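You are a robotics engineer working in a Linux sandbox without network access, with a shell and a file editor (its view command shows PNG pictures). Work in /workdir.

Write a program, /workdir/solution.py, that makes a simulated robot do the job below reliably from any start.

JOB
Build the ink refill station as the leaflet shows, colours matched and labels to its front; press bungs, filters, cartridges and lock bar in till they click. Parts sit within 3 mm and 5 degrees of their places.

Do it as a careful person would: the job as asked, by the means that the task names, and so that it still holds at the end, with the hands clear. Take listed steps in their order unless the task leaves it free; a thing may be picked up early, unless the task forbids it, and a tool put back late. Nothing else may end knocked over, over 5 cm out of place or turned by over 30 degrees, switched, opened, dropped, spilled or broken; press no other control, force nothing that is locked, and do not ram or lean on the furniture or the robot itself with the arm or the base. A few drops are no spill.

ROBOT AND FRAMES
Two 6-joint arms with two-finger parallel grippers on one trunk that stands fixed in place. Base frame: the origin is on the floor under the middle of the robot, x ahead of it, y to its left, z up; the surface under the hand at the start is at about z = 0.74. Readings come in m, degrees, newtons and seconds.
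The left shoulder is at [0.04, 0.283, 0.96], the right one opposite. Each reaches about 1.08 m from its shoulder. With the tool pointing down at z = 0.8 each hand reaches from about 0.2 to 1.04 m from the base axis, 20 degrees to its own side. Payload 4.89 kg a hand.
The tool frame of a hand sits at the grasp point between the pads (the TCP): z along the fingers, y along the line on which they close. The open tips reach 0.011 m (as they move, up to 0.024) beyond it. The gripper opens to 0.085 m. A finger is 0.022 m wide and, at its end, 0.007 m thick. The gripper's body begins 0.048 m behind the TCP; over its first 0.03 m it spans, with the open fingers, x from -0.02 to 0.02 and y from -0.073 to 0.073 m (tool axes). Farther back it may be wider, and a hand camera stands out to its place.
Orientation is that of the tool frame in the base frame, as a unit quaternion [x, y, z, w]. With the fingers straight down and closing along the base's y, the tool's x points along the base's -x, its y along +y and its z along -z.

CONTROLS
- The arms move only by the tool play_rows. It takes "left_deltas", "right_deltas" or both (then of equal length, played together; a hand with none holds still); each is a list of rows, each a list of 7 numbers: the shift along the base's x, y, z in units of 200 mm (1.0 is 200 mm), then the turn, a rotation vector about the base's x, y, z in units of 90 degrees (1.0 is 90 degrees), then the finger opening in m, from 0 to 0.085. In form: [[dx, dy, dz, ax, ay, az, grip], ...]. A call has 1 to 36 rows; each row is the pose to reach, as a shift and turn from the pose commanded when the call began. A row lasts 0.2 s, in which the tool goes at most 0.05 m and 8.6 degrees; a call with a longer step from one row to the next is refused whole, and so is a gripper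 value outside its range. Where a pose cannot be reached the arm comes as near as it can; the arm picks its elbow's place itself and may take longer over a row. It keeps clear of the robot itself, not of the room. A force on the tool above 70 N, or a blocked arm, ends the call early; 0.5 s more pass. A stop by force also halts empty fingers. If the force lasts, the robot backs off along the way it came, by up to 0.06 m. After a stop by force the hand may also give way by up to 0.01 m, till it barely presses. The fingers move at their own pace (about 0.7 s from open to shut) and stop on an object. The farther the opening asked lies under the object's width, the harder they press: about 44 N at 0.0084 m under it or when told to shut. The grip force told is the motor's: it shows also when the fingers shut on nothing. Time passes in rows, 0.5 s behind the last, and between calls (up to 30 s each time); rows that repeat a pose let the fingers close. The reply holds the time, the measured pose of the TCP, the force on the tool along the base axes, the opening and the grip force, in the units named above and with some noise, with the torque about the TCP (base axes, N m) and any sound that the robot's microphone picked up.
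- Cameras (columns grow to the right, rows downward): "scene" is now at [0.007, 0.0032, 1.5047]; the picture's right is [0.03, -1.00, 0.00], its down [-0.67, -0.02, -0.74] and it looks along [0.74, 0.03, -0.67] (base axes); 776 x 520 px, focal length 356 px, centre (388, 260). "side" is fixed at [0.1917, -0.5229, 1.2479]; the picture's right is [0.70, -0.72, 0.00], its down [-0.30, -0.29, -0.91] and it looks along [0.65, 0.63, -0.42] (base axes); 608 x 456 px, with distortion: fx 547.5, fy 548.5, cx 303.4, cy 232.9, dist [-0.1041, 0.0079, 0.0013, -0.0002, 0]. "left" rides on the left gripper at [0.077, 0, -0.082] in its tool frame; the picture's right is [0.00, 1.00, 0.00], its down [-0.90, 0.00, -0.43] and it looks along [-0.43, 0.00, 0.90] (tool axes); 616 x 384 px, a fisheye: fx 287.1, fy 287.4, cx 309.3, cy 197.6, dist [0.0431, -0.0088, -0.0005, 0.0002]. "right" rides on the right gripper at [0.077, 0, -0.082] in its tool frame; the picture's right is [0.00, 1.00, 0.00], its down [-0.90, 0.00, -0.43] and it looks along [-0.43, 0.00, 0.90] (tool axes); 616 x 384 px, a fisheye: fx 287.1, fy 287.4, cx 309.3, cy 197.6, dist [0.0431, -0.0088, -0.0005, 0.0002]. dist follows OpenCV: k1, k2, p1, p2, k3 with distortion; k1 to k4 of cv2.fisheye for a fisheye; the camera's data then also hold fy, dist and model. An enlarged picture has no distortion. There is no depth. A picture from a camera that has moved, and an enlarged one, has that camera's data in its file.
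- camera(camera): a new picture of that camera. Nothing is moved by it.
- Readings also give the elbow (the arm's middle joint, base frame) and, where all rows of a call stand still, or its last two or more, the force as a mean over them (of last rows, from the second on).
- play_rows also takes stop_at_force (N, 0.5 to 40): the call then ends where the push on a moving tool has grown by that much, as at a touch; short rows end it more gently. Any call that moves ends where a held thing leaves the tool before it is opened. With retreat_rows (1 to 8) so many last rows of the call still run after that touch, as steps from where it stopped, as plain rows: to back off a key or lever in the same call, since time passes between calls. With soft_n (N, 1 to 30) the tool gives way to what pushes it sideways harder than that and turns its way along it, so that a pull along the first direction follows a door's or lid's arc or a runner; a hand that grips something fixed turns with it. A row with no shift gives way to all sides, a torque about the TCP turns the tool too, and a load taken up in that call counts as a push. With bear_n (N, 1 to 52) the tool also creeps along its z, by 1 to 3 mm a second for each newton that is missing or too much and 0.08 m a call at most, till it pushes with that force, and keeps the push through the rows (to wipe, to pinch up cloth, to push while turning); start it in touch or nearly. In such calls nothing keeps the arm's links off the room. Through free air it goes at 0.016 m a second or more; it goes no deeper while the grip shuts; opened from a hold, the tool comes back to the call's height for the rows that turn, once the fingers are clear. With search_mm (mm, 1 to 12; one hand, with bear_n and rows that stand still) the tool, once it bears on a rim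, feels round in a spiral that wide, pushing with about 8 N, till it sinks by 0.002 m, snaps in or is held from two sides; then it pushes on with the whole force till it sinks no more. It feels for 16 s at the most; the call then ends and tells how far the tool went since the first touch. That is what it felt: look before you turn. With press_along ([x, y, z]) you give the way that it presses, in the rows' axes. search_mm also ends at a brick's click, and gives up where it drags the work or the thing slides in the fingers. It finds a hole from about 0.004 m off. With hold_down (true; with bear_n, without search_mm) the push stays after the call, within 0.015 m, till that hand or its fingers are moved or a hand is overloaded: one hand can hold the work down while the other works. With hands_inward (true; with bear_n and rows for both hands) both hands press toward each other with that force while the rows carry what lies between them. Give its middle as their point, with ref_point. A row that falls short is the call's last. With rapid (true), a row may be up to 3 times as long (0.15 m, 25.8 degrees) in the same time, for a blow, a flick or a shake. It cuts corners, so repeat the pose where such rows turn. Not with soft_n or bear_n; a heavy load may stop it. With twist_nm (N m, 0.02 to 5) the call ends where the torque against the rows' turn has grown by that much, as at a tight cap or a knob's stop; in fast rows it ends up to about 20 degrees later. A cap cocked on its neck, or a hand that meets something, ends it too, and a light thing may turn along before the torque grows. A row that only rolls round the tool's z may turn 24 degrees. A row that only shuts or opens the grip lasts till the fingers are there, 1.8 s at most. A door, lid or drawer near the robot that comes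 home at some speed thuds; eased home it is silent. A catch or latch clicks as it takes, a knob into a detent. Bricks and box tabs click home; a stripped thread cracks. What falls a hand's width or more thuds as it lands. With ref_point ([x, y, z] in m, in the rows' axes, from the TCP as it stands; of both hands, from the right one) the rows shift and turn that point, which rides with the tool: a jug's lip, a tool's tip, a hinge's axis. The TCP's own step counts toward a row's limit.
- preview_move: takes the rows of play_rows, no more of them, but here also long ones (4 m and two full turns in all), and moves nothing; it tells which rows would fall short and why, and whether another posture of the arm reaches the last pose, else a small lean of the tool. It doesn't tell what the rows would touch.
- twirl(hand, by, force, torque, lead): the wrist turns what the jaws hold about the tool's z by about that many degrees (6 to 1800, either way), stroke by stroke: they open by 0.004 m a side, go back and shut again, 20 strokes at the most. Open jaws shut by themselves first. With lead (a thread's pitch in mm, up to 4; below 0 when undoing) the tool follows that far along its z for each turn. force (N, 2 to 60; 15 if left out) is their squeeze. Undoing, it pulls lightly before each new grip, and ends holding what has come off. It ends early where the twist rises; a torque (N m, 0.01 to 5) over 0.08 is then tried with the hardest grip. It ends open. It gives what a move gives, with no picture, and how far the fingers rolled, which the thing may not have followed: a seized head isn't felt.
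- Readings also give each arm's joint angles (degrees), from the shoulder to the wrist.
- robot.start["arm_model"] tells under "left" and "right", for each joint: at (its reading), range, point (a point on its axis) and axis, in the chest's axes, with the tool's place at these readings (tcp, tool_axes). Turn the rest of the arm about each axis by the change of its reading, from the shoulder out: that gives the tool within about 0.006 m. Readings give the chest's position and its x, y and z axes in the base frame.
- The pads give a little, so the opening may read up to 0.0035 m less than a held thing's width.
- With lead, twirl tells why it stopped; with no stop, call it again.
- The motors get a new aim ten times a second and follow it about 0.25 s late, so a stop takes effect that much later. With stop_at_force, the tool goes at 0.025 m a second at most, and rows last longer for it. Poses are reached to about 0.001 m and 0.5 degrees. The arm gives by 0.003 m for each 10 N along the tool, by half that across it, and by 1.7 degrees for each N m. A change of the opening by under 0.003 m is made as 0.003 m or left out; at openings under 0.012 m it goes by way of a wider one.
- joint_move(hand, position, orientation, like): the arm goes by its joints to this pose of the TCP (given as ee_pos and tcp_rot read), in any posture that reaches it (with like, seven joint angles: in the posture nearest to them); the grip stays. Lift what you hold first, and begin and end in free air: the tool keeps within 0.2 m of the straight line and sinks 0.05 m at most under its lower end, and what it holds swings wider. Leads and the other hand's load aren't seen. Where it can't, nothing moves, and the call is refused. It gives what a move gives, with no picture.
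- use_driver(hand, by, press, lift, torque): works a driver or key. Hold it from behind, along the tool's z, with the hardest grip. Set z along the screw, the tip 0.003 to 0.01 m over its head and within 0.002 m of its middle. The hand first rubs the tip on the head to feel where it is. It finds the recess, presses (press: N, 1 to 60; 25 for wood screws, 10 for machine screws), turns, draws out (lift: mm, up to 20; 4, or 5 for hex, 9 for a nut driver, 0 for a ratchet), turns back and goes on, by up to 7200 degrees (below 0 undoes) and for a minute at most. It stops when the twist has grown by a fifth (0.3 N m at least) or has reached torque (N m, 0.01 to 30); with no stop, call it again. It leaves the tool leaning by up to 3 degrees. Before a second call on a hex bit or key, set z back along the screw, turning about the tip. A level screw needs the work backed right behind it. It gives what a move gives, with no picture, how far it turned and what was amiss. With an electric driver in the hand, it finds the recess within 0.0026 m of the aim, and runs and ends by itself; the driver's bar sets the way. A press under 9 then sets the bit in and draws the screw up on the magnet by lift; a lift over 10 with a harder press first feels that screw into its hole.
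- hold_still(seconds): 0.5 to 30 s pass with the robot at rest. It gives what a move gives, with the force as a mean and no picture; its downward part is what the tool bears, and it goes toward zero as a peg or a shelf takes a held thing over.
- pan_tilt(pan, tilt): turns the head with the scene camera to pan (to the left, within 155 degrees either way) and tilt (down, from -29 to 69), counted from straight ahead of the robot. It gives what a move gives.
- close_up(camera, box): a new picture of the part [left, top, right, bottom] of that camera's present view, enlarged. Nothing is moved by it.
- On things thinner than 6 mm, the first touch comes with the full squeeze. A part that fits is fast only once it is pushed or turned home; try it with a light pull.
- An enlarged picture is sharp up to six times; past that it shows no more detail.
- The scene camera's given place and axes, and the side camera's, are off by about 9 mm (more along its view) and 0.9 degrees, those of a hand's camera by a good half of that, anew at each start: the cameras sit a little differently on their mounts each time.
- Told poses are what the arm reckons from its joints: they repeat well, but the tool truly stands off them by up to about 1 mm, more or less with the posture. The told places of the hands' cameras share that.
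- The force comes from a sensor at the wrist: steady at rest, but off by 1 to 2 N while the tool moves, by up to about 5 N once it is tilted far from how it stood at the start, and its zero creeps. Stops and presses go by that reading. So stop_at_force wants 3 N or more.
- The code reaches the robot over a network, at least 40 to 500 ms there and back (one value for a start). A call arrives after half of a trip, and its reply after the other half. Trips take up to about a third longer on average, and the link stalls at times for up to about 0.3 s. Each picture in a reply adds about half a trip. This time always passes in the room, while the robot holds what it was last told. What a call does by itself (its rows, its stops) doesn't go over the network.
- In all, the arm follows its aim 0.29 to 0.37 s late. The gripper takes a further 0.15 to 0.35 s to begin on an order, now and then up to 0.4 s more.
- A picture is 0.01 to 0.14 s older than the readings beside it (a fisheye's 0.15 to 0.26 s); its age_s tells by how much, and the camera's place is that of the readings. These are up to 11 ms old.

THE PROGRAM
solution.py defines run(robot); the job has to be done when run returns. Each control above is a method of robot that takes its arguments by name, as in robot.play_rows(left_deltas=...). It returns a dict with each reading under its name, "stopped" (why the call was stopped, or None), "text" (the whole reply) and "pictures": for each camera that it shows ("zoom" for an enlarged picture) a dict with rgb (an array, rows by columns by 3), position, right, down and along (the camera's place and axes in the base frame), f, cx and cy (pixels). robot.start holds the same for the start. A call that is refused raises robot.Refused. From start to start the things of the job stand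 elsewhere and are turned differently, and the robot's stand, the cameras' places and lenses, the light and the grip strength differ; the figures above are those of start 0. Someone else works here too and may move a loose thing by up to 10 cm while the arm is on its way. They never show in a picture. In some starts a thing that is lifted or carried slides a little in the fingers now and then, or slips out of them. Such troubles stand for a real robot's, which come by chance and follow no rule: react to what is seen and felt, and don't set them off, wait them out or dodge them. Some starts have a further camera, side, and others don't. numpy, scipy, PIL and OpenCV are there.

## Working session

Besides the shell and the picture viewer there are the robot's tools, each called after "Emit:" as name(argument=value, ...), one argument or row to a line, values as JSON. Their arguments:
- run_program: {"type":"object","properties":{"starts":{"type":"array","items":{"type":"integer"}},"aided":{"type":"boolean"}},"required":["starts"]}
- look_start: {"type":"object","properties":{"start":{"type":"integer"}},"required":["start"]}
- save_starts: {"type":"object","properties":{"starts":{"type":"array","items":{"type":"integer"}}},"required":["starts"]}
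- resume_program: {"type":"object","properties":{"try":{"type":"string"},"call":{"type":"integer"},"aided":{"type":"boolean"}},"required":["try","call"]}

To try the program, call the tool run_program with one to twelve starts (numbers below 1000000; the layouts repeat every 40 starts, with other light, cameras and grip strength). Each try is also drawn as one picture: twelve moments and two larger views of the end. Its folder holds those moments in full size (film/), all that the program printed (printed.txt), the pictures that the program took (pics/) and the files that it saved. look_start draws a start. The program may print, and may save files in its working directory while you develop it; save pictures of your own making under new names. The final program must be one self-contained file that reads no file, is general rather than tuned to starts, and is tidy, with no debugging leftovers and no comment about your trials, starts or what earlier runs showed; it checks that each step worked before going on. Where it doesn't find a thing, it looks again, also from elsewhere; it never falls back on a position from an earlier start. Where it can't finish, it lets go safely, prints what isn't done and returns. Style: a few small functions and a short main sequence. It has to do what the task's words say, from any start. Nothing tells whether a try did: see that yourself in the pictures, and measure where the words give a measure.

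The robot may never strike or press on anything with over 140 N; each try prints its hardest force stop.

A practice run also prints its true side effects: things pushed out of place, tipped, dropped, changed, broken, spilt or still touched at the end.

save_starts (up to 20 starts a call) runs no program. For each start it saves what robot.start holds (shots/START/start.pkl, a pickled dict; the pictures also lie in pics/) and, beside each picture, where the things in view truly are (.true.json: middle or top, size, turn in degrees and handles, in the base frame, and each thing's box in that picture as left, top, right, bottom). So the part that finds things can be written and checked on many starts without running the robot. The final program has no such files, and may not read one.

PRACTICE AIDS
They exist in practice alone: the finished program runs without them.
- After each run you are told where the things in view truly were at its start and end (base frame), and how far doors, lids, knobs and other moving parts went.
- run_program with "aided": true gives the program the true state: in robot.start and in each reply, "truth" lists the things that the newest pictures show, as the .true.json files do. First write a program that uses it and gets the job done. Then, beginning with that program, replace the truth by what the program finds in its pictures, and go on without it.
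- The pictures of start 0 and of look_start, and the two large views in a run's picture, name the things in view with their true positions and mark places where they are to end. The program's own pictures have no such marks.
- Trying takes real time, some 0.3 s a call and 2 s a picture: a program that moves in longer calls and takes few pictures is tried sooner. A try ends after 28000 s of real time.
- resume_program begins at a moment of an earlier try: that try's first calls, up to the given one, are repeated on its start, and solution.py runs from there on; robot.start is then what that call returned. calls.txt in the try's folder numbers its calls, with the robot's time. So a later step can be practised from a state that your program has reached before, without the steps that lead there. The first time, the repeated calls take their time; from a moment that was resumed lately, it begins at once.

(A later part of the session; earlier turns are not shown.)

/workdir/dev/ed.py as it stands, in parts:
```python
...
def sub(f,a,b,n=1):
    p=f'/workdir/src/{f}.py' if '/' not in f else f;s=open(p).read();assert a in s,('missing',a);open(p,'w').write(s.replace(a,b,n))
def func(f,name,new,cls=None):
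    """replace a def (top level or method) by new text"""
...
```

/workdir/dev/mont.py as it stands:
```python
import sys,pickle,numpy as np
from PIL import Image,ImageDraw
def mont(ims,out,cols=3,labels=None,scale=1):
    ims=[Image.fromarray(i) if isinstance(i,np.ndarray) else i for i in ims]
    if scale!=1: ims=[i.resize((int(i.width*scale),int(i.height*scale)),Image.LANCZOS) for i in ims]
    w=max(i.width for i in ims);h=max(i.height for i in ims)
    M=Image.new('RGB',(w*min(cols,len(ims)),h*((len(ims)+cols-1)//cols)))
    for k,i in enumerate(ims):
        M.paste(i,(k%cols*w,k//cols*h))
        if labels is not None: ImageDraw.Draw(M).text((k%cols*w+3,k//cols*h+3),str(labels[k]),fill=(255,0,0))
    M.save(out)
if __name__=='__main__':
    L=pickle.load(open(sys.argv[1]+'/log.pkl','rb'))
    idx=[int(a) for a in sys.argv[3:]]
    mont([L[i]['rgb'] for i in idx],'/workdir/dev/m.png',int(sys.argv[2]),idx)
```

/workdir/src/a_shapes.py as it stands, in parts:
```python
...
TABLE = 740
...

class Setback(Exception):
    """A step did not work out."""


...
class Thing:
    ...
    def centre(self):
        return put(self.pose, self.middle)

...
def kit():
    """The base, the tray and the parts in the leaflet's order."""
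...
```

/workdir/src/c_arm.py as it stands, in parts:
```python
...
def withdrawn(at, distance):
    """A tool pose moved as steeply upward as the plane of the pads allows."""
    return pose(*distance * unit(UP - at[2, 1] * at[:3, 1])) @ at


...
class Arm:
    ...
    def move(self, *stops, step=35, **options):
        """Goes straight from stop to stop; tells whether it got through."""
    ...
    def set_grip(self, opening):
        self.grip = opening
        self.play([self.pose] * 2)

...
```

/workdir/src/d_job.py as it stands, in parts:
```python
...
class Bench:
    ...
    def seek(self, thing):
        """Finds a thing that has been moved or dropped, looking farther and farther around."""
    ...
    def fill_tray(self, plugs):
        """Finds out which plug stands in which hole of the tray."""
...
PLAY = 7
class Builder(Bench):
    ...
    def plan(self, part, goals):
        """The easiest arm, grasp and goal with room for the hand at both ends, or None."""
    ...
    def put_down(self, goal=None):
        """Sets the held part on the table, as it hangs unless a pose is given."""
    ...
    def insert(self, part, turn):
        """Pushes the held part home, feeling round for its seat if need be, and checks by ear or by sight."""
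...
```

```bash
cd /workdir && cat src/d_job.py
```

```text
# ---------------------------------------------------------------- finding things

SURE = .5
UPRIGHT = [pose(rz=yaw) for yaw in range(0, 360, 10)]


class Bench:
    """The two arms and all that is known of the things on the table."""

    def __init__(self, robot):
        self.arms, self.kit = (Arm(robot, 'left'), Arm(robot, 'right')), kit()
        self.arm, self.reserved = self.arms[1], []

    def scene(self, without=None):
        things = [self.kit.base, self.kit.tray, *self.kit.parts]
        return [thing for thing in things if thing.known and without not in (thing, thing.parent or thing)]

    def obstacles(self, without=None):
        return [thing.boxes(thing.pose) for thing in self.scene(without)]

    def travel(self, arm, target, stay_high=False):
        """Goes up, across and down to a tool pose, once the other arm is out of the way."""
        for other in self.arms:
            if other is not arm and target is not arm.parking and norm(other.pose - other.parking) > 20:
                self.travel(other, other.parking)
        self.arm, way = arm, np.linspace(arm.pose[:2, 3], target[:2, 3], 20)
        tops = [thing.corners[:, 2].max() for thing in self.scene(arm)
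                if norm(way - thing.centre[:2], axis=1).min() < thing.radius + 130]
        if not all(part.known for part in self.kit.parts):
            tops.append(TABLE + 80)
        body = np.r_[grid((-11, 11), (-55, 55), [24]), [(97, 0, -62)]]
        if arm.held:
            body = np.r_[body, put(arm.held.local, arm.held.box)]
        level = max(tops, default=TABLE) + 18 - min((body @ at[2, :3]).min() for at in (arm.pose, target))
        stops = [arm.within_reach(raised(at, max(0, level - at[2, 3]))) for at in (arm.pose, target)]
        target = stops.pop() if stay_high else target
        if not arm.move(*stops, arm.within_reach(target)):
            raise Setback(f'the {arm.side} arm was stopped on its way')

    def watch(self, arm, points, distance, margin, yaw=0, slant=0):
        """Goes where the camera sees some points, and takes a picture of them."""
        arm.grip = arm.grip if arm.held else 85
        self.travel(arm, arm.vantage(points.mean(0), distance, yaw, slant), stay_high=True)
        return arm.look(points, margin)

    def refit(self, view, thing, spreads=FLAT):
        """Corrects a thing's pose by a picture; tells whether it is still about there."""
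        before, scene, results = thing.local, self.scene(), []
        for reaches in (1.2, .8, .6), (max(5, thing.radius / 12), 5, 3, 1.5, .8, .6):
            fit([(view, thing)], [(thing, spreads)], scene, reaches)
            results.append((view.support(thing, scene)[0][0], thing.local))
            thing.local = before
        share, best = max(results, key=lambda result: result[0])
        thing.local = best if share > SURE else before
        return share > SURE

    def spot(self, view, thing):
        """Searches a picture for a thing that stands on the table, and makes sure of it from close by."""
        scene = self.scene(thing)
        guesses = [x for place in blobs(view, thing, scene) for x in stances(view, thing, place, UPRIGHT, [TABLE])]
        for guess in search([view], thing, scene, guesses):
            thing.set(guess)
            yaw = np.degrees(np.arctan(guess[1, 0] / (guess[0, 0] + 1e-9)))
            close = self.watch(view.arm, thing.corners, 170 + thing.radius / 2, 15, yaw, 10)
            if self.refit(close, thing):
                return self.accept([close], thing)
        return False

    def spot_fallen(self, view, part):
        """Searches a picture for a part that may lie any way up, and makes sure of it from three sides."""
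        scene, turns = self.scene(part), part.attitudes(np.linspace(0, 180, 9), range(0, 360, 20))
        guesses = [guess for place in blobs(view, part, scene)
                   for guess in stances(view, part, place, turns, {TABLE, round(place[2])})]
        for guess in search([view], part, scene, guesses, apart=3):
            place = put(guess, part.middles[0])
            views = [self.watch(view.arm, put(guess, part.box), 190 + part.radius / 2, 25, yaw, 28)
                     for yaw in (-90, 0, 90)]
            levels = np.arange(TABLE, put(guess, part.box)[:, 2].min() + part.radius / 2, part.radius / 4.5)[-7:]
            for found in search(views, part, scene, stances(view, part, place, turns, levels), LOOSE)[:1]:
                x, y, z, _, _, yaw = coordinates(found)
                part.set(pose(x, y, z, rz=yaw) if found[2, 2] > .997 else found)
                if np.median([close.support(part, scene)[0] for close in views]) > SURE + .1:
                    return self.accept(views, part)
        return False

    def accept(self, views, thing):
        if thing in self.kit.cartridges:
            read_label(views, thing)
        thing.known = True
        return True

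    def survey(self, arm, things):
        """Looks over the arm's side of the table, from more places while something is missing."""
        middle = np.array([870, 60 + 200 * arm.sign, TABLE])
        for x, y, yaw in (0, 0, 0), (0, 70, -35), (0, -70, 35), (-170, 0, 0), (40, 130, 20), (40, -130, -20):
            self.travel(arm, arm.vantage(middle + [x, y, 0], 400, yaw))
            view = arm.picture([110, 10, 510, 310])
            if all([thing.known or self.spot(view, thing) for thing in things]):
                return
        raise Setback('not found: ' + ', '.join(thing.name for thing in things if not thing.known))

    def seek(self, thing):
        """Finds a thing that has been moved or dropped, looking farther and farther around."""
        last, spot = np.r_[thing.centre[:2], TABLE], self.spot_fallen if thing in self.kit.parts else self.spot
        for x, y, yaw in ((0, 0, 0), (0, 60, -80), (0, -60, 80), (-200, 0, 0), (120, 0, 0), (0, 220, 0),
                          (0, -220, 0), (-200, 250, 0), (-200, -250, 0)):
            middle = np.clip(last + [x, y, 0], (560, -450, 0), (950, 500, TABLE))
            arm = self.arm if self.arm.held else min(self.arms, key=lambda arm: norm(arm.shoulder - middle))
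            if spot(self.watch(arm, middle[None], 360, 190, yaw), thing):
                return
        thing.known = False
        raise Setback(f'the {thing.name} is not to be found')

    def fill_tray(self, plugs):
        """Finds out which plug stands in which hole of the tray."""
        tray = self.kit.tray
        view = self.watch(self.arm, tray.corners, 200, 15)
        self.refit(view, tray)
        holes = [pose(x, y, 9) for x, y in grid((-18, 18), (54, 18, -18, -54))]
        for plug in plugs:
            plug.known = False
        for plug in plugs:
            shares = []
            for hole in holes:
                plug.set(tray.pose @ hole)
                shares.append(view.support(plug, self.scene())[0][0])
            if max(shares) > SURE:
                plug.set(tray.pose @ holes.pop(np.argmax(shares)), tray)
                plug.known = True

    def calibrate(self, arm):
        """Measures the camera's place and the table's height, by the pads and by the base from three sides."""
        base = self.kit.base
        self.travel(arm, pose(620, 60 + 200 * arm.sign, 1000) @ DOWN)
        hand = arm.picture([160, 200, 460, 384])
        for _ in range(3):
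            arm.lens.local = arm.offset.local = np.eye(4)
            find_pads(hand)
            if not base.known:
                self.survey(arm, [base])
            sights = [(self.watch(arm, base.corners, 230, 5, yaw * arm.sign), base) for yaw in (-70, 70, 0)]
            free = [(arm.lens, (5, 5, 5, 1, 1, 1)), (arm.offset, (0, 0, 2, 0, 0, 0)), (base, FLAT)]
            fit(sights + [(hand, hand.pads)] * 4, free, self.scene(), (8, 5, 3, 1.5, 1, .8, .8))
            base.known = all(view.support(base, self.scene())[0] > SURE for view, _ in sights)
            if base.known:
                return
        raise Setback('the base is not seen clearly')


# ---------------------------------------------------------------- handling things

WORKPLACE = pose(690, 55, TABLE)
PLAY = 7


class Builder(Bench):
    """Moves the things that the bench knows of."""

    def plan(self, part, goals):
        """The easiest arm, grasp and goal with room for the hand at both ends, or None."""
        grasps, widths, flaws = part.grasps
        ends = part.pose @ part.turns, np.concatenate([goal @ part.turns for goal in goals])
        around, options = self.obstacles(part) + [TABLE_TOP.boxes(np.eye(4))], []
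        for arm in self.arms:
            strains = [np.array([arm.strain(at @ grasps) for at in poses]).T for poses in ends]
            costs = flaws + strains[0].min(1) + strains[1].min(1)
            options += [(costs[k], arm, k, strains) for k in np.flatnonzero(costs < np.inf)]
        for _, arm, k, strains in sorted(options, key=lambda option: option[0]):
            starts, stops = ([poses[n] for n in np.argsort(strain[k])[:6] if strain[k, n] < np.inf]
                             for poses, strain in zip(ends, strains))
            starts = (at for at in starts if arm.has_room(at @ grasps[k], widths[k], PLAY, around + [part.boxes(at)]))
            stops = (at for at in stops if arm.has_room(at @ grasps[k], widths[k], 4, around))
            for start, stop in zip(starts, stops):
                part.set(start, part.parent)
                return SimpleNamespace(arm=arm, grasp=grasps[k], width=widths[k], goal=stop)

    def free_spot(self, part):
        """The nearest point of the table with room all round for a part."""
        size = 2 * part.radius + 50 if part.pose[2, 2] > .9 else 180
        room, taken = Thing([block(0, 0, size, size, 0, 50, 'table')]), self.reserved + self.obstacles(part)
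        return min(grid(range(600, 790, 20), range(-280, 450, 20)), key=lambda xy: (
            max(0, -clearance([room.boxes(pose(*xy, TABLE))], taken)), norm(xy - part.centre[:2])))

    def stages(self, part):
        """Lists of poses at a free spot, those first from which a part's seat is the fewest moves away."""
        spot, around, ahead = self.free_spot(part), range(0, 360, 30), range(-60, 61, 30)
        for tilt, yaws, drop in (0, [0], 0), (0, around, 0), (90, ahead, 0), (90, ahead, 7), (180, around, 0):
            yield [part.resting(turn, *spot, TABLE + drop) for turn in part.attitudes([tilt], yaws)]

    def pick(self, part, plan):
        """Checks from above that a part is still there, grips it and lifts it."""
        arm, planned = plan.arm, part.pose @ plan.grasp
        arm.grip = plan.width + PLAY
        self.travel(arm, withdrawn(planned, max(30, part.corners[:, 2].max() + 36 - planned[2, 3])))
        part.known = self.refit(arm.look(part.corners, 20), part)
        at = part.pose @ plan.grasp
        if not part.known or norm(coordinates(inv(planned) @ at)) > 6:
            raise Setback('it is no longer where it was')
        if not arm.move(withdrawn(at, norm((arm.pose - at)[:3, 3]) - 5), at, step=5, stop_at_force=10):
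            part.known = False
            raise Setback('the fingers met something')
        arm.set_grip(0)
        if not -4 < arm.width - plan.width < 3:
            arm.set_grip(plan.width + PLAY)
            part.known = False
            raise Setback('the fingers did not get hold of it')
        x, _, z = (inv(arm.pose) @ at)[:3, 3]
        part.set(arm.pose @ pose(x, 0, z) @ inv(plan.grasp), arm)
        arm.held, arm.held_width = part, arm.width
        arm.move(raised(arm.pose, 20), step=7)

    def put_down(self, goal=None):
        """Sets the held part on the table, as it hangs unless a pose is given."""
        arm, part = self.arm, self.arm.held
        goal = part.resting(part.pose, *self.free_spot(part)) if goal is None else goal
        self.travel(arm, raised(goal @ inv(part.local), 12))
        arm.push(goal @ inv(part.local), 2)
        arm.release()
        part.known = goal[2, 2] > .99 and part not in self.kit.plugs
        part.set(goal)

    def drag_clear(self, part):
        """Draws a part that cannot be gripped away from its neighbours, with the shut fingers on top of it."""
        others, points = self.obstacles(part), put(part.pose, part.edges[:, :3])
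        top = points[points[:, 2] > points[:, 2].max() - 1].mean(0)
        way = max((turn[:3, 0] for turn in UPRIGHT), key=lambda way: sum(
            clearance([part.boxes(pose(*k * way) @ part.pose)], others) for k in (8, 16, 24)) - way[0])
        touches = [pose(*top + aside * way, rx, ry) @ pose(rz=yaw) @ DOWN @ pose(z=-fingertip(0))
                   for aside, rx, ry, yaw in itertools.product((0, 4), (0, 20, -20), (0, 20, -20), range(0, 360, 15))]
        for arm, at in sorted(itertools.product(self.arms, touches), key=lambda pair: pair[0].strain(pair[1])):
            if arm.strain(at) < np.inf and all(arm.has_room(pose(*k * way) @ at, 0, 0, others) for k in (0, 25)):
                arm.grip, part.known = 0, False
                self.travel(arm, raised(at, 15))
                arm.move(raised(at, -2), raised(pose(*25 * way) @ at, -2), step=2, stop_at_force=12)
                arm.move(raised(arm.pose, 40), step=10)
                return
        raise Setback('there is no room for the fingers')

    def set_aside(self, part):
        """Moves a part to a free spot, as nearly upright as one move can bring it."""
        plan = next(filter(None, (self.plan(part, goals) for goals in self.stages(part))), None)
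        if plan:
            self.pick(part, plan)
            self.put_down(plan.goal)
        else:
            self.drag_clear(part)

    def line_up(self, part, turn):
        """Brings the held part just over its seat, by sight; tells the tool pose that seats it."""
        arm, base, hold = self.arm, self.kit.base, turn @ inv(part.local)
        self.travel(arm, part.goal @ hold, stay_high=True)
        if not self.refit(arm.look(np.r_[part.corners, base.corners], 5), base):
            self.seek(base)
            self.travel(arm, part.goal @ hold, stay_high=True)
        over = raised(part.goal @ hold, part.entry + 7)
        if not arm.move(raised(over, .9 * (arm.pose - over)[2, 3]), over, step=5, stop_at_force=6):
            raise Setback('it met something over its seat')
        self.refit(arm.look(np.r_[part.corners, put(part.goal, part.box)], 25), part.holder, (1, 1, 0, 0, 0, 1))
        return part.goal @ hold

    def insert(self, part, turn):
        """Pushes the held part home, feeling round for its seat if need be, and checks by ear or by sight."""
        arm, at, force = self.arm, self.line_up(part, turn), 29 if part.clicks else 5
        arm.clicked = False
        short = arm.push(at, force)
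        if not (arm.clicked if part.clicks else short < 6):
            arm.play([arm.pose] * 2, bear_n=10, search_mm=5)
            short = arm.push(raised(arm.pose, (at - arm.pose)[2, 3]), force)
        if not (arm.clicked or -1.8 < short < 6):
            raise Setback('it did not go into its seat')
        arm.release()
        part.set(part.goal, part.holder)
        if part.clicks and not arm.clicked:
            self.press(part)
        part.clicked = arm.clicked
        part.known = part.clicked if part.clicks else self.refit(arm.look(part.corners, 25), part)

    def press(self, part):
        """Presses on top of a part with the shut fingers."""
        arm, at = self.arm, pose(*part.centre[:2], part.corners[:, 2].max() + fingertip(0)) @ DOWN
        arm.set_grip(0)
        self.travel(arm, raised(at, 12))
        arm.push(at, 34)
        arm.move(raised(at, 40), step=12)

    def persist(self, thing, step, done):
        """Repeats a step till it has worked, starting afresh after each setback."""
        for _ in range(10):
            if not thing.known and thing.parent is self.kit.tray:
                self.seek(self.kit.tray)
                self.fill_tray([plug for plug in self.kit.plugs if plug.parent is self.kit.tray])
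            if not thing.known:
                self.seek(thing)
            try:
                if self.arm.held:
                    self.put_down()
                elif done():
                    return
                else:
                    step(thing)
            except Setback as setback:
                print(f'{thing.name}: {setback}; trying again')
                self.arm.move(withdrawn(self.arm.pose, 40), step=10)
        raise Setback(f'the {thing.name} could not be brought to its place')

    def slide_base(self, base):
        """Grips the base by its middle divider and slides it to the workplace."""
        arm = self.arms[0]
        divider = min((pose(33, 0, 24, ry=-lean) @ DOWN @ pose(z=-fingertip(5)) for lean in range(0, 36, 5)),
                      key=lambda grasp: arm.strain(base.pose @ grasp))
        arm.grip = 22
        self.travel(arm, raised(base.pose @ divider, 70))
        base.known = self.refit(arm.look(base.corners), base)
        at = base.pose @ divider
        if not (base.known and arm.move(raised(at, 25)) and arm.move(at, step=5, stop_at_force=10)):
            raise Setback('it is no longer where it was')
        arm.set_grip(0)
        arm.move(WORKPLACE @ divider, step=12)
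        x, y, _, _, _, yaw = coordinates(arm.pose @ inv(divider))
        base.set(pose(x, y, TABLE, rz=yaw))
        arm.set_grip(20)
        arm.move(raised(arm.pose, 90), step=15)
        base.known = self.refit(self.watch(arm, base.corners, 230, 15), base)

    def draw_up_base(self):
        """Brings the base to where both hands reach all its seats, after clearing its way."""
        base, room = self.kit.base, Thing([block(0, 0, 200, 230, 0, 50, 'table')])
        way = np.linspace(coordinates(base.pose), coordinates(WORKPLACE), 6)
        self.reserved = [room.boxes(pose(*place)) for place in way[1:]]
        for part in self.kit.tanks + self.kit.cartridges:
            self.persist(part, self.set_aside, lambda: clearance([part.boxes(part.pose)], self.reserved) > 0)
        self.persist(base, self.slide_base, lambda: norm(coordinates(inv(WORKPLACE) @ base.pose)) < 20)
        self.reserved = []

    def advance(self, part):
        """Puts a part in its seat, or else where it can be gripped for that."""
        plan = self.plan(part, [part.goal])
        if plan:
            self.pick(part, plan)
            self.insert(part, inv(part.goal) @ plan.goal)
        else:
            self.set_aside(part)

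    def install(self, part):
        self.persist(part, self.advance, lambda: part.home)
        part.set(part.pose, part.holder)

    def stand_clear(self):
        if self.arm.held:
            self.put_down()
        self.travel(self.arm, self.arm.parking)


def run(robot):
    builder = Builder(robot)
    (left, right), things = builder.arms, builder.kit
    try:
        builder.calibrate(right)
        builder.survey(right, [things.tray, things.bar, *things.cartridges[::-1]])
        builder.fill_tray(things.plugs)
        builder.calibrate(left)
        builder.survey(left, [*things.tanks[::-1], things.hood])
        builder.draw_up_base()
        for part in things.parts:
            builder.install(part)
        print('The station is built.')
    except (Setback, robot.Refused) as reason:
        print(f'Stopped: {reason}. Not in place:', ', '.join(part.name for part in things.parts if not part.home))
    try:
        builder.stand_clear()
    except (Setback, robot.Refused) as reason:
        print(f'The hand may not be clear: {reason}.')
```

```bash
cd /workdir && cat dev/build.sh dev/hooks.py dev/ed.py dev/off.py dev/t4.py; ls dev runs | head -100
```

```text
#!/bin/bash
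cd /workdir; (echo "import os;os.environ['OMP_NUM_THREADS']=os.environ['OPENBLAS_NUM_THREADS']='1'"; cat src/[a-z]_*.py dev/hooks.py "$@") > solution.py; python3 -c "import solution"

# ======== development hooks
import time as _t, pickle as _pk, traceback as _tb, os as _os
np.set_printoptions(suppress=True,precision=2,linewidth=200)
cv2.setNumThreads(1)
_S=SimpleNamespace(f=None,n=0,bench=None,drop=None,t0=_t.time())
def note(*a): print(*a,file=_S.f,flush=True)
def _c(T): return '['+' '.join('%.1f'%v for v in coordinates(T))+']'
class _Rob:
    def __init__(s,r): s._r=r;s.start=r.start;s.Refused=r.Refused
    def __getattr__(s,k):
        def call(**kw):
            if k=='play_rows' and _S.drop is not None and len(kw)==1:
                key=next(iter(kw));rows=kw[key];a=_S.bench.arms[key[0]=='r']
                if a.held and len(rows)>7:
                    j=min(_S.drop,len(rows)-1);_S.drop=None;note('DROP',a.held.name,j)
                    rows=[r[:6]+[r[6] if i<j else min(.085,a.width/1000+.004)] for i,r in enumerate(rows[:j+5])]
                    s._r.play_rows(**{key:rows});_S.n+=1;kw={key:[[0]*7]*2}
            r=getattr(s._r,k)(**kw);_S.n+=1
            if k=='play_rows':
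                h='left' if 'left_deltas' in kw else 'right'
                ex={x:str(r[x])[:95] for x in r if not x.startswith(('stopped ','left','right','chest','head')) and x not in('t','text','pictures','truth','arm_model') and r[x] is not None}
                note('   #%d t%.0f %s n%d'%(_S.n,r['t'],h[0],len(kw[h+'_deltas'])),np.round(np.array(r[h+'_ee_pos'])*1000,1),'F',r[h+'_force'],'w%.1f'%(r[h+'_width']*1000),{x:kw[x] for x in kw if 'deltas' not in x} or '',ex or '')
            if k=='close_up': _S.pic=r['pictures']['zoom']
            _S.last=r
            return r
        return call
def _wrap(cls,name,pre=None,post=None):
    old=getattr(cls,name) if cls else globals()[name]
    def new(*a,**k):
        x=pre(*a,**k) if pre else None
        r=old(*a,**k)
        if post: post(r,x,*a,**k)
        return r
    if cls: setattr(cls,name,new)
    else: globals()[name]=new
def _pic(v,x,arm,box):
    v.n=_S.n;p=dict(_S.pic);p.pop('rgb');b=_S.bench
    th={t.name:(t.local,getattr(t.parent,'name',None) or getattr(t.parent,'side',None),t.known) for t in [b.kit.base,b.kit.tray,*b.kit.parts]}
    with open('views.pkl','ab') as f: _pk.dump(dict(n=v.n,p=p,side=arm.side,white=arm.white,width=arm.width,lens=arm.lens.local,offset=arm.offset.local,things=th,truth=_S.last.get('truth')),f)
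_wrap(Arm,'picture',post=_pic)
_wrap(Bench,'__init__',pre=lambda s,r:setattr(_S,'bench',s))
def _refit(r,x,b,v,t,*a,**k):
    sh,ex=v.support(t,b.scene())
    note('  refit #%d'%v.n,t.name,r,'%.2f/%d'%(sh[0],ex),'d',_c(inv(x)@t.local),'now',_c(t.local))
_wrap(Bench,'refit',pre=lambda b,v,t,*a,**k:t.local,post=_refit)
def _tl(t,P): return '(%.0f %.0f %.0f tilt %.0f head %.0f)'%(*put(P,t.middle),np.degrees(np.arccos(P[2,2].clip(-1,1))),np.degrees(np.arctan2(*P[1::-1,2 if abs(P[2,2])<.98 else 0])))
_wrap(None,'search',post=lambda r,x,v,t,*a,**k:note('  search #%d'%v[0].n,t.name,*[_tl(t,P) for P in r]))
_wrap(Bench,'accept',post=lambda r,x,b,vs,t:len(vs)>1 and note('  found',t.name,_tl(t,t.pose),np.array([v.support(t,b.scene())[0][0] for v in vs])))
_wrap(None,'find_pads',post=lambda r,x,v:note('  pads',_c(v.arm.lens.local),'%.2f'%v.support(v.pads,[],.5)[0][0]))
_wrap(Bench,'calibrate',post=lambda r,x,b,a:note('  calib',a.side,coordinates(a.lens.local),'dz %.2f'%a.offset.local[2,3],_c(b.kit.base.pose)))
_wrap(Builder,'plan',post=lambda r,x,b,p,g:note('  plan',p.name,r and (r.arm.side,float(r.width),_c(p.pose@r.grasp@DOWN),_c(r.goal@r.grasp@DOWN),_tl(p,r.goal))))
_wrap(Arm,'push',post=lambda r,x,a,at,f:note('  push',a.held and a.held.name,f,'off',(a.pose-at)[:2,3],'short %.1f'%r,a.clicked))
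for _n in('install','set_aside','seek','drag_clear','press'): _wrap(Builder,_n,pre=lambda b,*a,_n=_n:note(_n.upper(),[x.name for x in a if hasattr(x,'name')],'real %d cpu %d'%(_t.time()-_S.t0,_t.process_time())))
def _sb(s,*a): Exception.__init__(s,*a);note('SETBACK',*a)
Setback.__init__=_sb
_run=run
def run(robot):
    _S.f=open('log.txt','w')
    try: _run(_Rob(robot))
    except Exception: note(_tb.format_exc());print(_tb.format_exc()[-300:])
    note('END real %d cpu %d'%(_t.time()-_S.t0,_t.process_time()))
import re
def sub(f,a,b,n=1):
    p=f'/workdir/src/{f}.py' if '/' not in f else f;s=open(p).read();assert a in s,('missing',a);open(p,'w').write(s.replace(a,b,n))
def func(f,name,new,cls=None):
    """replace a def (top level or method) by new text"""
    p=f'/workdir/src/{f}.py';L=open(p).read().split('\n');k=0
    if cls: k=next(i for i,l in enumerate(L) if l.startswith('class '+cls))
    i=next(i for i in range(k,len(L)) if re.match(r'\s*(def|class) %s\b'%name,L[i]));ind=len(L[i])-len(L[i].lstrip())
    j=i+1
    while j<len(L) and (not L[j].strip() or len(L[j])-len(L[j].lstrip())>ind): j+=1
    if new.strip():
        while not L[j-1].strip(): j-=1
    open(p,'w').write('\n'.join(L[:i]+(new.strip('\n').split('\n') if new.strip() else [])+L[j:]))
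import os
os.environ['OMP_NUM_THREADS']=os.environ['OPENBLAS_NUM_THREADS']='1'
import sys,pickle,time,glob
sys.path.insert(0,'/workdir/dev')
from mont import mont
if os.path.exists('/workdir/dev/m.png'): os.system('rm -f /workdir/dev/m.png')
from truth import *
for f in sorted(glob.glob('/workdir/src/[a-z]_*.py')): exec(compile(open(f).read(),f,'exec'))
np.set_printoptions(suppress=True,precision=2,linewidth=200)
def fake(w=85): return SimpleNamespace(white=None,width=w,offset=SimpleNamespace(local=np.eye(4)),lens=SimpleNamespace(local=np.eye(4)))
def overlay(view,things,scene=None,sc=1):
    im=np.uint8(np.clip(view.image*view.arm.white,0,255)).copy()
    if sc!=1: im=cv2.resize(im,None,fx=sc,fy=sc)
    for t in things:
        l=view.outline(t,scene or things,.8)
        for p,b in zip(l.pixels,l.bold): cv2.circle(im,tuple(int(round(a)) for a in ((p+.5)*sc-.5)*8),7,(255,0,0) if b else (0,255,0),-1,cv2.LINE_AA,3)
    return im
from PIL import Image
def records(run):
    out={}
    with open(f'/workdir/runs/{run}/views.pkl','rb') as f:
        try:
            while 1: r=pickle.load(f);out[r['n']]=r
        except EOFError: return out
_R={}
def ren(k): return k.replace('of the','for').replace(' tank','') if 'filter' in k else k
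def load(run,n,state=None):
    if run not in _R: _R[run]=records(run)
    r=_R[run][n];st=_R[run][state] if state else r;a=fake(r['width']);a.white=r['white'];a.side=r['side']
    c=st if st['side']==r['side'] else r
    a.lens.local=c['lens'];a.offset.local=c['offset']
    v=View(a,dict(r['p'],rgb=np.array(Image.open(sorted(glob.glob(f'/workdir/runs/{run}/pics/*_zoom.png'),key=lambda f:int(f.split('/')[-1].split('_')[0]))[sorted(_R[run]).index(n)]).convert('RGB'))));a.pose=v.pose
    K=kit();T={t.name:t for t in [K.base,K.tray,*K.parts]}
    for k,(l,p,kn) in st['things'].items(): k=ren(k);T[k].local,T[k].known,T[k].parent=l,kn,(T.get(p,a) if p else None)
    return v,T
def nxt(run,n):
    if run not in _R: _R[run]=records(run)
    return min([k for k in _R[run] if k>n],default=n)
def diag(v,t,T,band=1.5):
    others=[x for x in T.values() if x.known and x is not t]
    line=v.outline(t,others,band);im=np.uint8(np.clip(v.image*v.arm.white,0,255)).copy()
    step=line.normals*np.maximum(band*line.scale,2)[:,None];ch=0;ok=True
    for sg,tone in(-1,line.inner),(1,line.outer):
        c,r=np.clip(line.pixels+sg*step+.5,0,v.size-1).astype(int).T;ch=ch+sg*v.image[r,c];ok=ok&v.passes[r,c,tone]
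    con=np.where(line.bold,(ch*line.probe).sum(1)/(line.jump+1e-9)/.35,norm(ch,axis=1)/.08)
    for p,o,c,u in zip(line.pixels,ok,con,line.inner!=line.outer):
        if u: cv2.circle(im,tuple(int(round(a)) for a in p*8),12,(0,0,255) if not o else (0,255,0) if c>.6 else (255,0,0),-1,cv2.LINE_AA,3)
    cv2.putText(im,'%.2f'%v.support(t,others,band)[0][0],(5,30),0,1,(255,0,0),2)
    return im
def show(ims,cols=3,labels=None,scale=1): mont(ims,'/workdir/dev/m.png',cols,labels,scale)
def known(T,*wo): return [t for t in T.values() if t.known and t not in wo]
def raw(v): return np.uint8(np.clip(v.image*v.arm.white,0,255))
def cases(pat='011_*'):
    out=[]
    for d in sorted(glob.glob('/workdir/runs/'+pat)):
        r=d.split('/')[-1]
        for l in open(d+'/log.txt'):
            if l.startswith('CASE') and 'none' not in l:
                _,n,p,name=l.strip().split(' ',3);n=int(n);p=np.array(p.split(','),float);ns=[nxt(r,n)];ns+=[nxt(r,ns[0])];ns+=[nxt(r,ns[1])]
                t=min(_R[r][n]['truth'],key=lambda t:norm(np.array(t['centre'])*1000-p))
                out.append(SimpleNamespace(run=r,n=n,close=ns,p=p,name=ren(name),tilt=t.get('tilt'),yaw=t.get('yaw')))
    return out
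def crop(v,im,p,h):
    c=v.project(p);r=h*v.focal/norm(v.camera[:3,3]-p)
    return cv2.resize(cv2.getRectSubPix(im,(int(2*r),int(2*r)),tuple(c)),(150,150),interpolation=cv2.INTER_AREA)
exec(open('/workdir/dev/off.py').read())
from multiprocessing import Pool
cv2.setNumThreads(1)
C=cases();S=pickle.load(open('shots/0/start.pkl','rb'))
def builder(T):
    b=Builder(SimpleNamespace(start=S));U={t.name:t for t in [b.kit.base,b.kit.tray,*b.kit.parts]}
    for k,t in T.items(): U[k].set(t.pose);U[k].known=t.known
    return b,U
def one(i):
    c=C[i];t0=time.time()
    v,T=load(c.run,c.n);b,T=builder(T);p=T[c.name];views=[load(c.run,n)[0] for n in c.close];asked=[]
    def watch(arm,pts,d,m,yaw,sl):
        if yaw==0: asked.append(int(norm(pts.mean(0)-c.p)))
        return views[yaw//90+1]
    b.watch=watch
    ok=b.spot_fallen(v,p);tilt=np.degrees(np.arccos(p.pose[2,2]))
    return f'{i} {c.name[:14]:14} {ok} asked {asked} err {norm(p.centre-c.p):.1f} tilt {c.tilt} {tilt-c.tilt:+.1f} {time.time()-t0:.0f}s',p.pose if ok else None
if __name__=='__main__':
    idx=[int(a) for a in sys.argv[1:]] or [i for i,c in enumerate(C) if c.p[2]>700 and (c.tilt or c.p[2]>762 or i%9==0)]
    out={}
    for i,(s,P) in zip(idx,Pool(2).imap(one,idx)): print(s,flush=True);out[i]=P
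    pickle.dump(out,open('dev/found.pkl','wb'))
dev:
X.json
all0.png
all1.png
ba0.py
basic.py
build.sh
col.py
ed.py
eng.py
exp1.py
exp2.py
exp3.py
found.pkl
hooks.py
model.py
mont.py
off.py
pf.py
t1.py
t2.py
t3.py
t4.py
t5.py
truth.py

runs:
003_start0
004_start0
005_start33
006_start33
007_start1
007_start14
007_start18
007_start22
007_start25
007_start29
007_start35
007_start37
007_start38
007_start4
007_start8
007_start9
008_start22
008_start33
008_start4
009_start22
009_start33
009_start4
010_start100
010_start101
010_start102
010_start103
010_start104
010_start105
010_start106
010_start107
010_start108
010_start109
010_start110
010_start111
011_start121
011_start122
011_start123
011_start125
011_start126
011_start4
```

```bash
cd /workdir && cat > /tmp/e.py <<'EOF'
import sys;sys.path.insert(0,'dev')
from ed import *
sub('a_shapes','''class Setback(Exception):
    """A step did not work out."""
''','''class Failure(Exception):
    """The job cannot go on."""


class Setback(Failure):
    """A step did not work out, but may be tried again."""
''')
sub('d_job',"raise Setback('not found: '","raise Failure('not found: '")
sub('d_job',"raise Setback(f'the {thing.name} is not to be found')","raise Failure(f'the {thing.name} is not to be found')")
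sub('d_job',"raise Setback('the base is not seen clearly')","raise Failure('the base is not seen clearly')")
sub('d_job','''        if not arm.move(withdrawn(at, norm((arm.pose - at)[:3, 3]) - 5), at, step=5, stop_at_force=10):
            part.known = False
            raise Setback('the fingers met something')
        arm.set_grip(0)
        if not -4 < arm.width - plan.width < 3:
            arm.set_grip(plan.width + PLAY)
            part.known = False
''','''        if arm.move(withdrawn(at, norm((arm.pose - at)[:3, 3]) - 5), at, step=5, stop_at_force=10):
            arm.set_grip(0)
        if not -4 < arm.width - plan.width < 3:
            part.known = False
            arm.set_grip(plan.width + PLAY)
            arm.move(withdrawn(arm.pose, 40), step=12)
''')
func('d_job','persist','''
    def persist(self, thing, step, done):
        """Repeats a step till it has worked, starting afresh after each setback."""
        for _ in range(24):
            try:
                if self.arm.held:
                    self.put_down()
                elif not thing.known:
                    self.seek(thing)
                elif done():
                    return
                else:
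                    step(thing)
            except Setback as setback:
                print(f'{thing.name}: {setback}; trying again')
        raise Failure(f'the {thing.name} could not be brought to its place')
''')
sub('d_job','''        last, spot = np.r_[thing.centre[:2], TABLE], self.spot_fallen if thing in self.kit.parts else self.spot
''','''        if thing.parent is self.kit.tray:
            self.seek(self.kit.tray)
            self.fill_tray([plug for plug in self.kit.plugs if plug.parent is self.kit.tray])
            if thing.known:
                return
        last, spot = np.r_[thing.centre[:2], TABLE], self.spot_fallen if thing in self.kit.parts else self.spot
''')
EOF
python3 /tmp/e.py && dev/build.sh && echo ok
```

```text
ok
```

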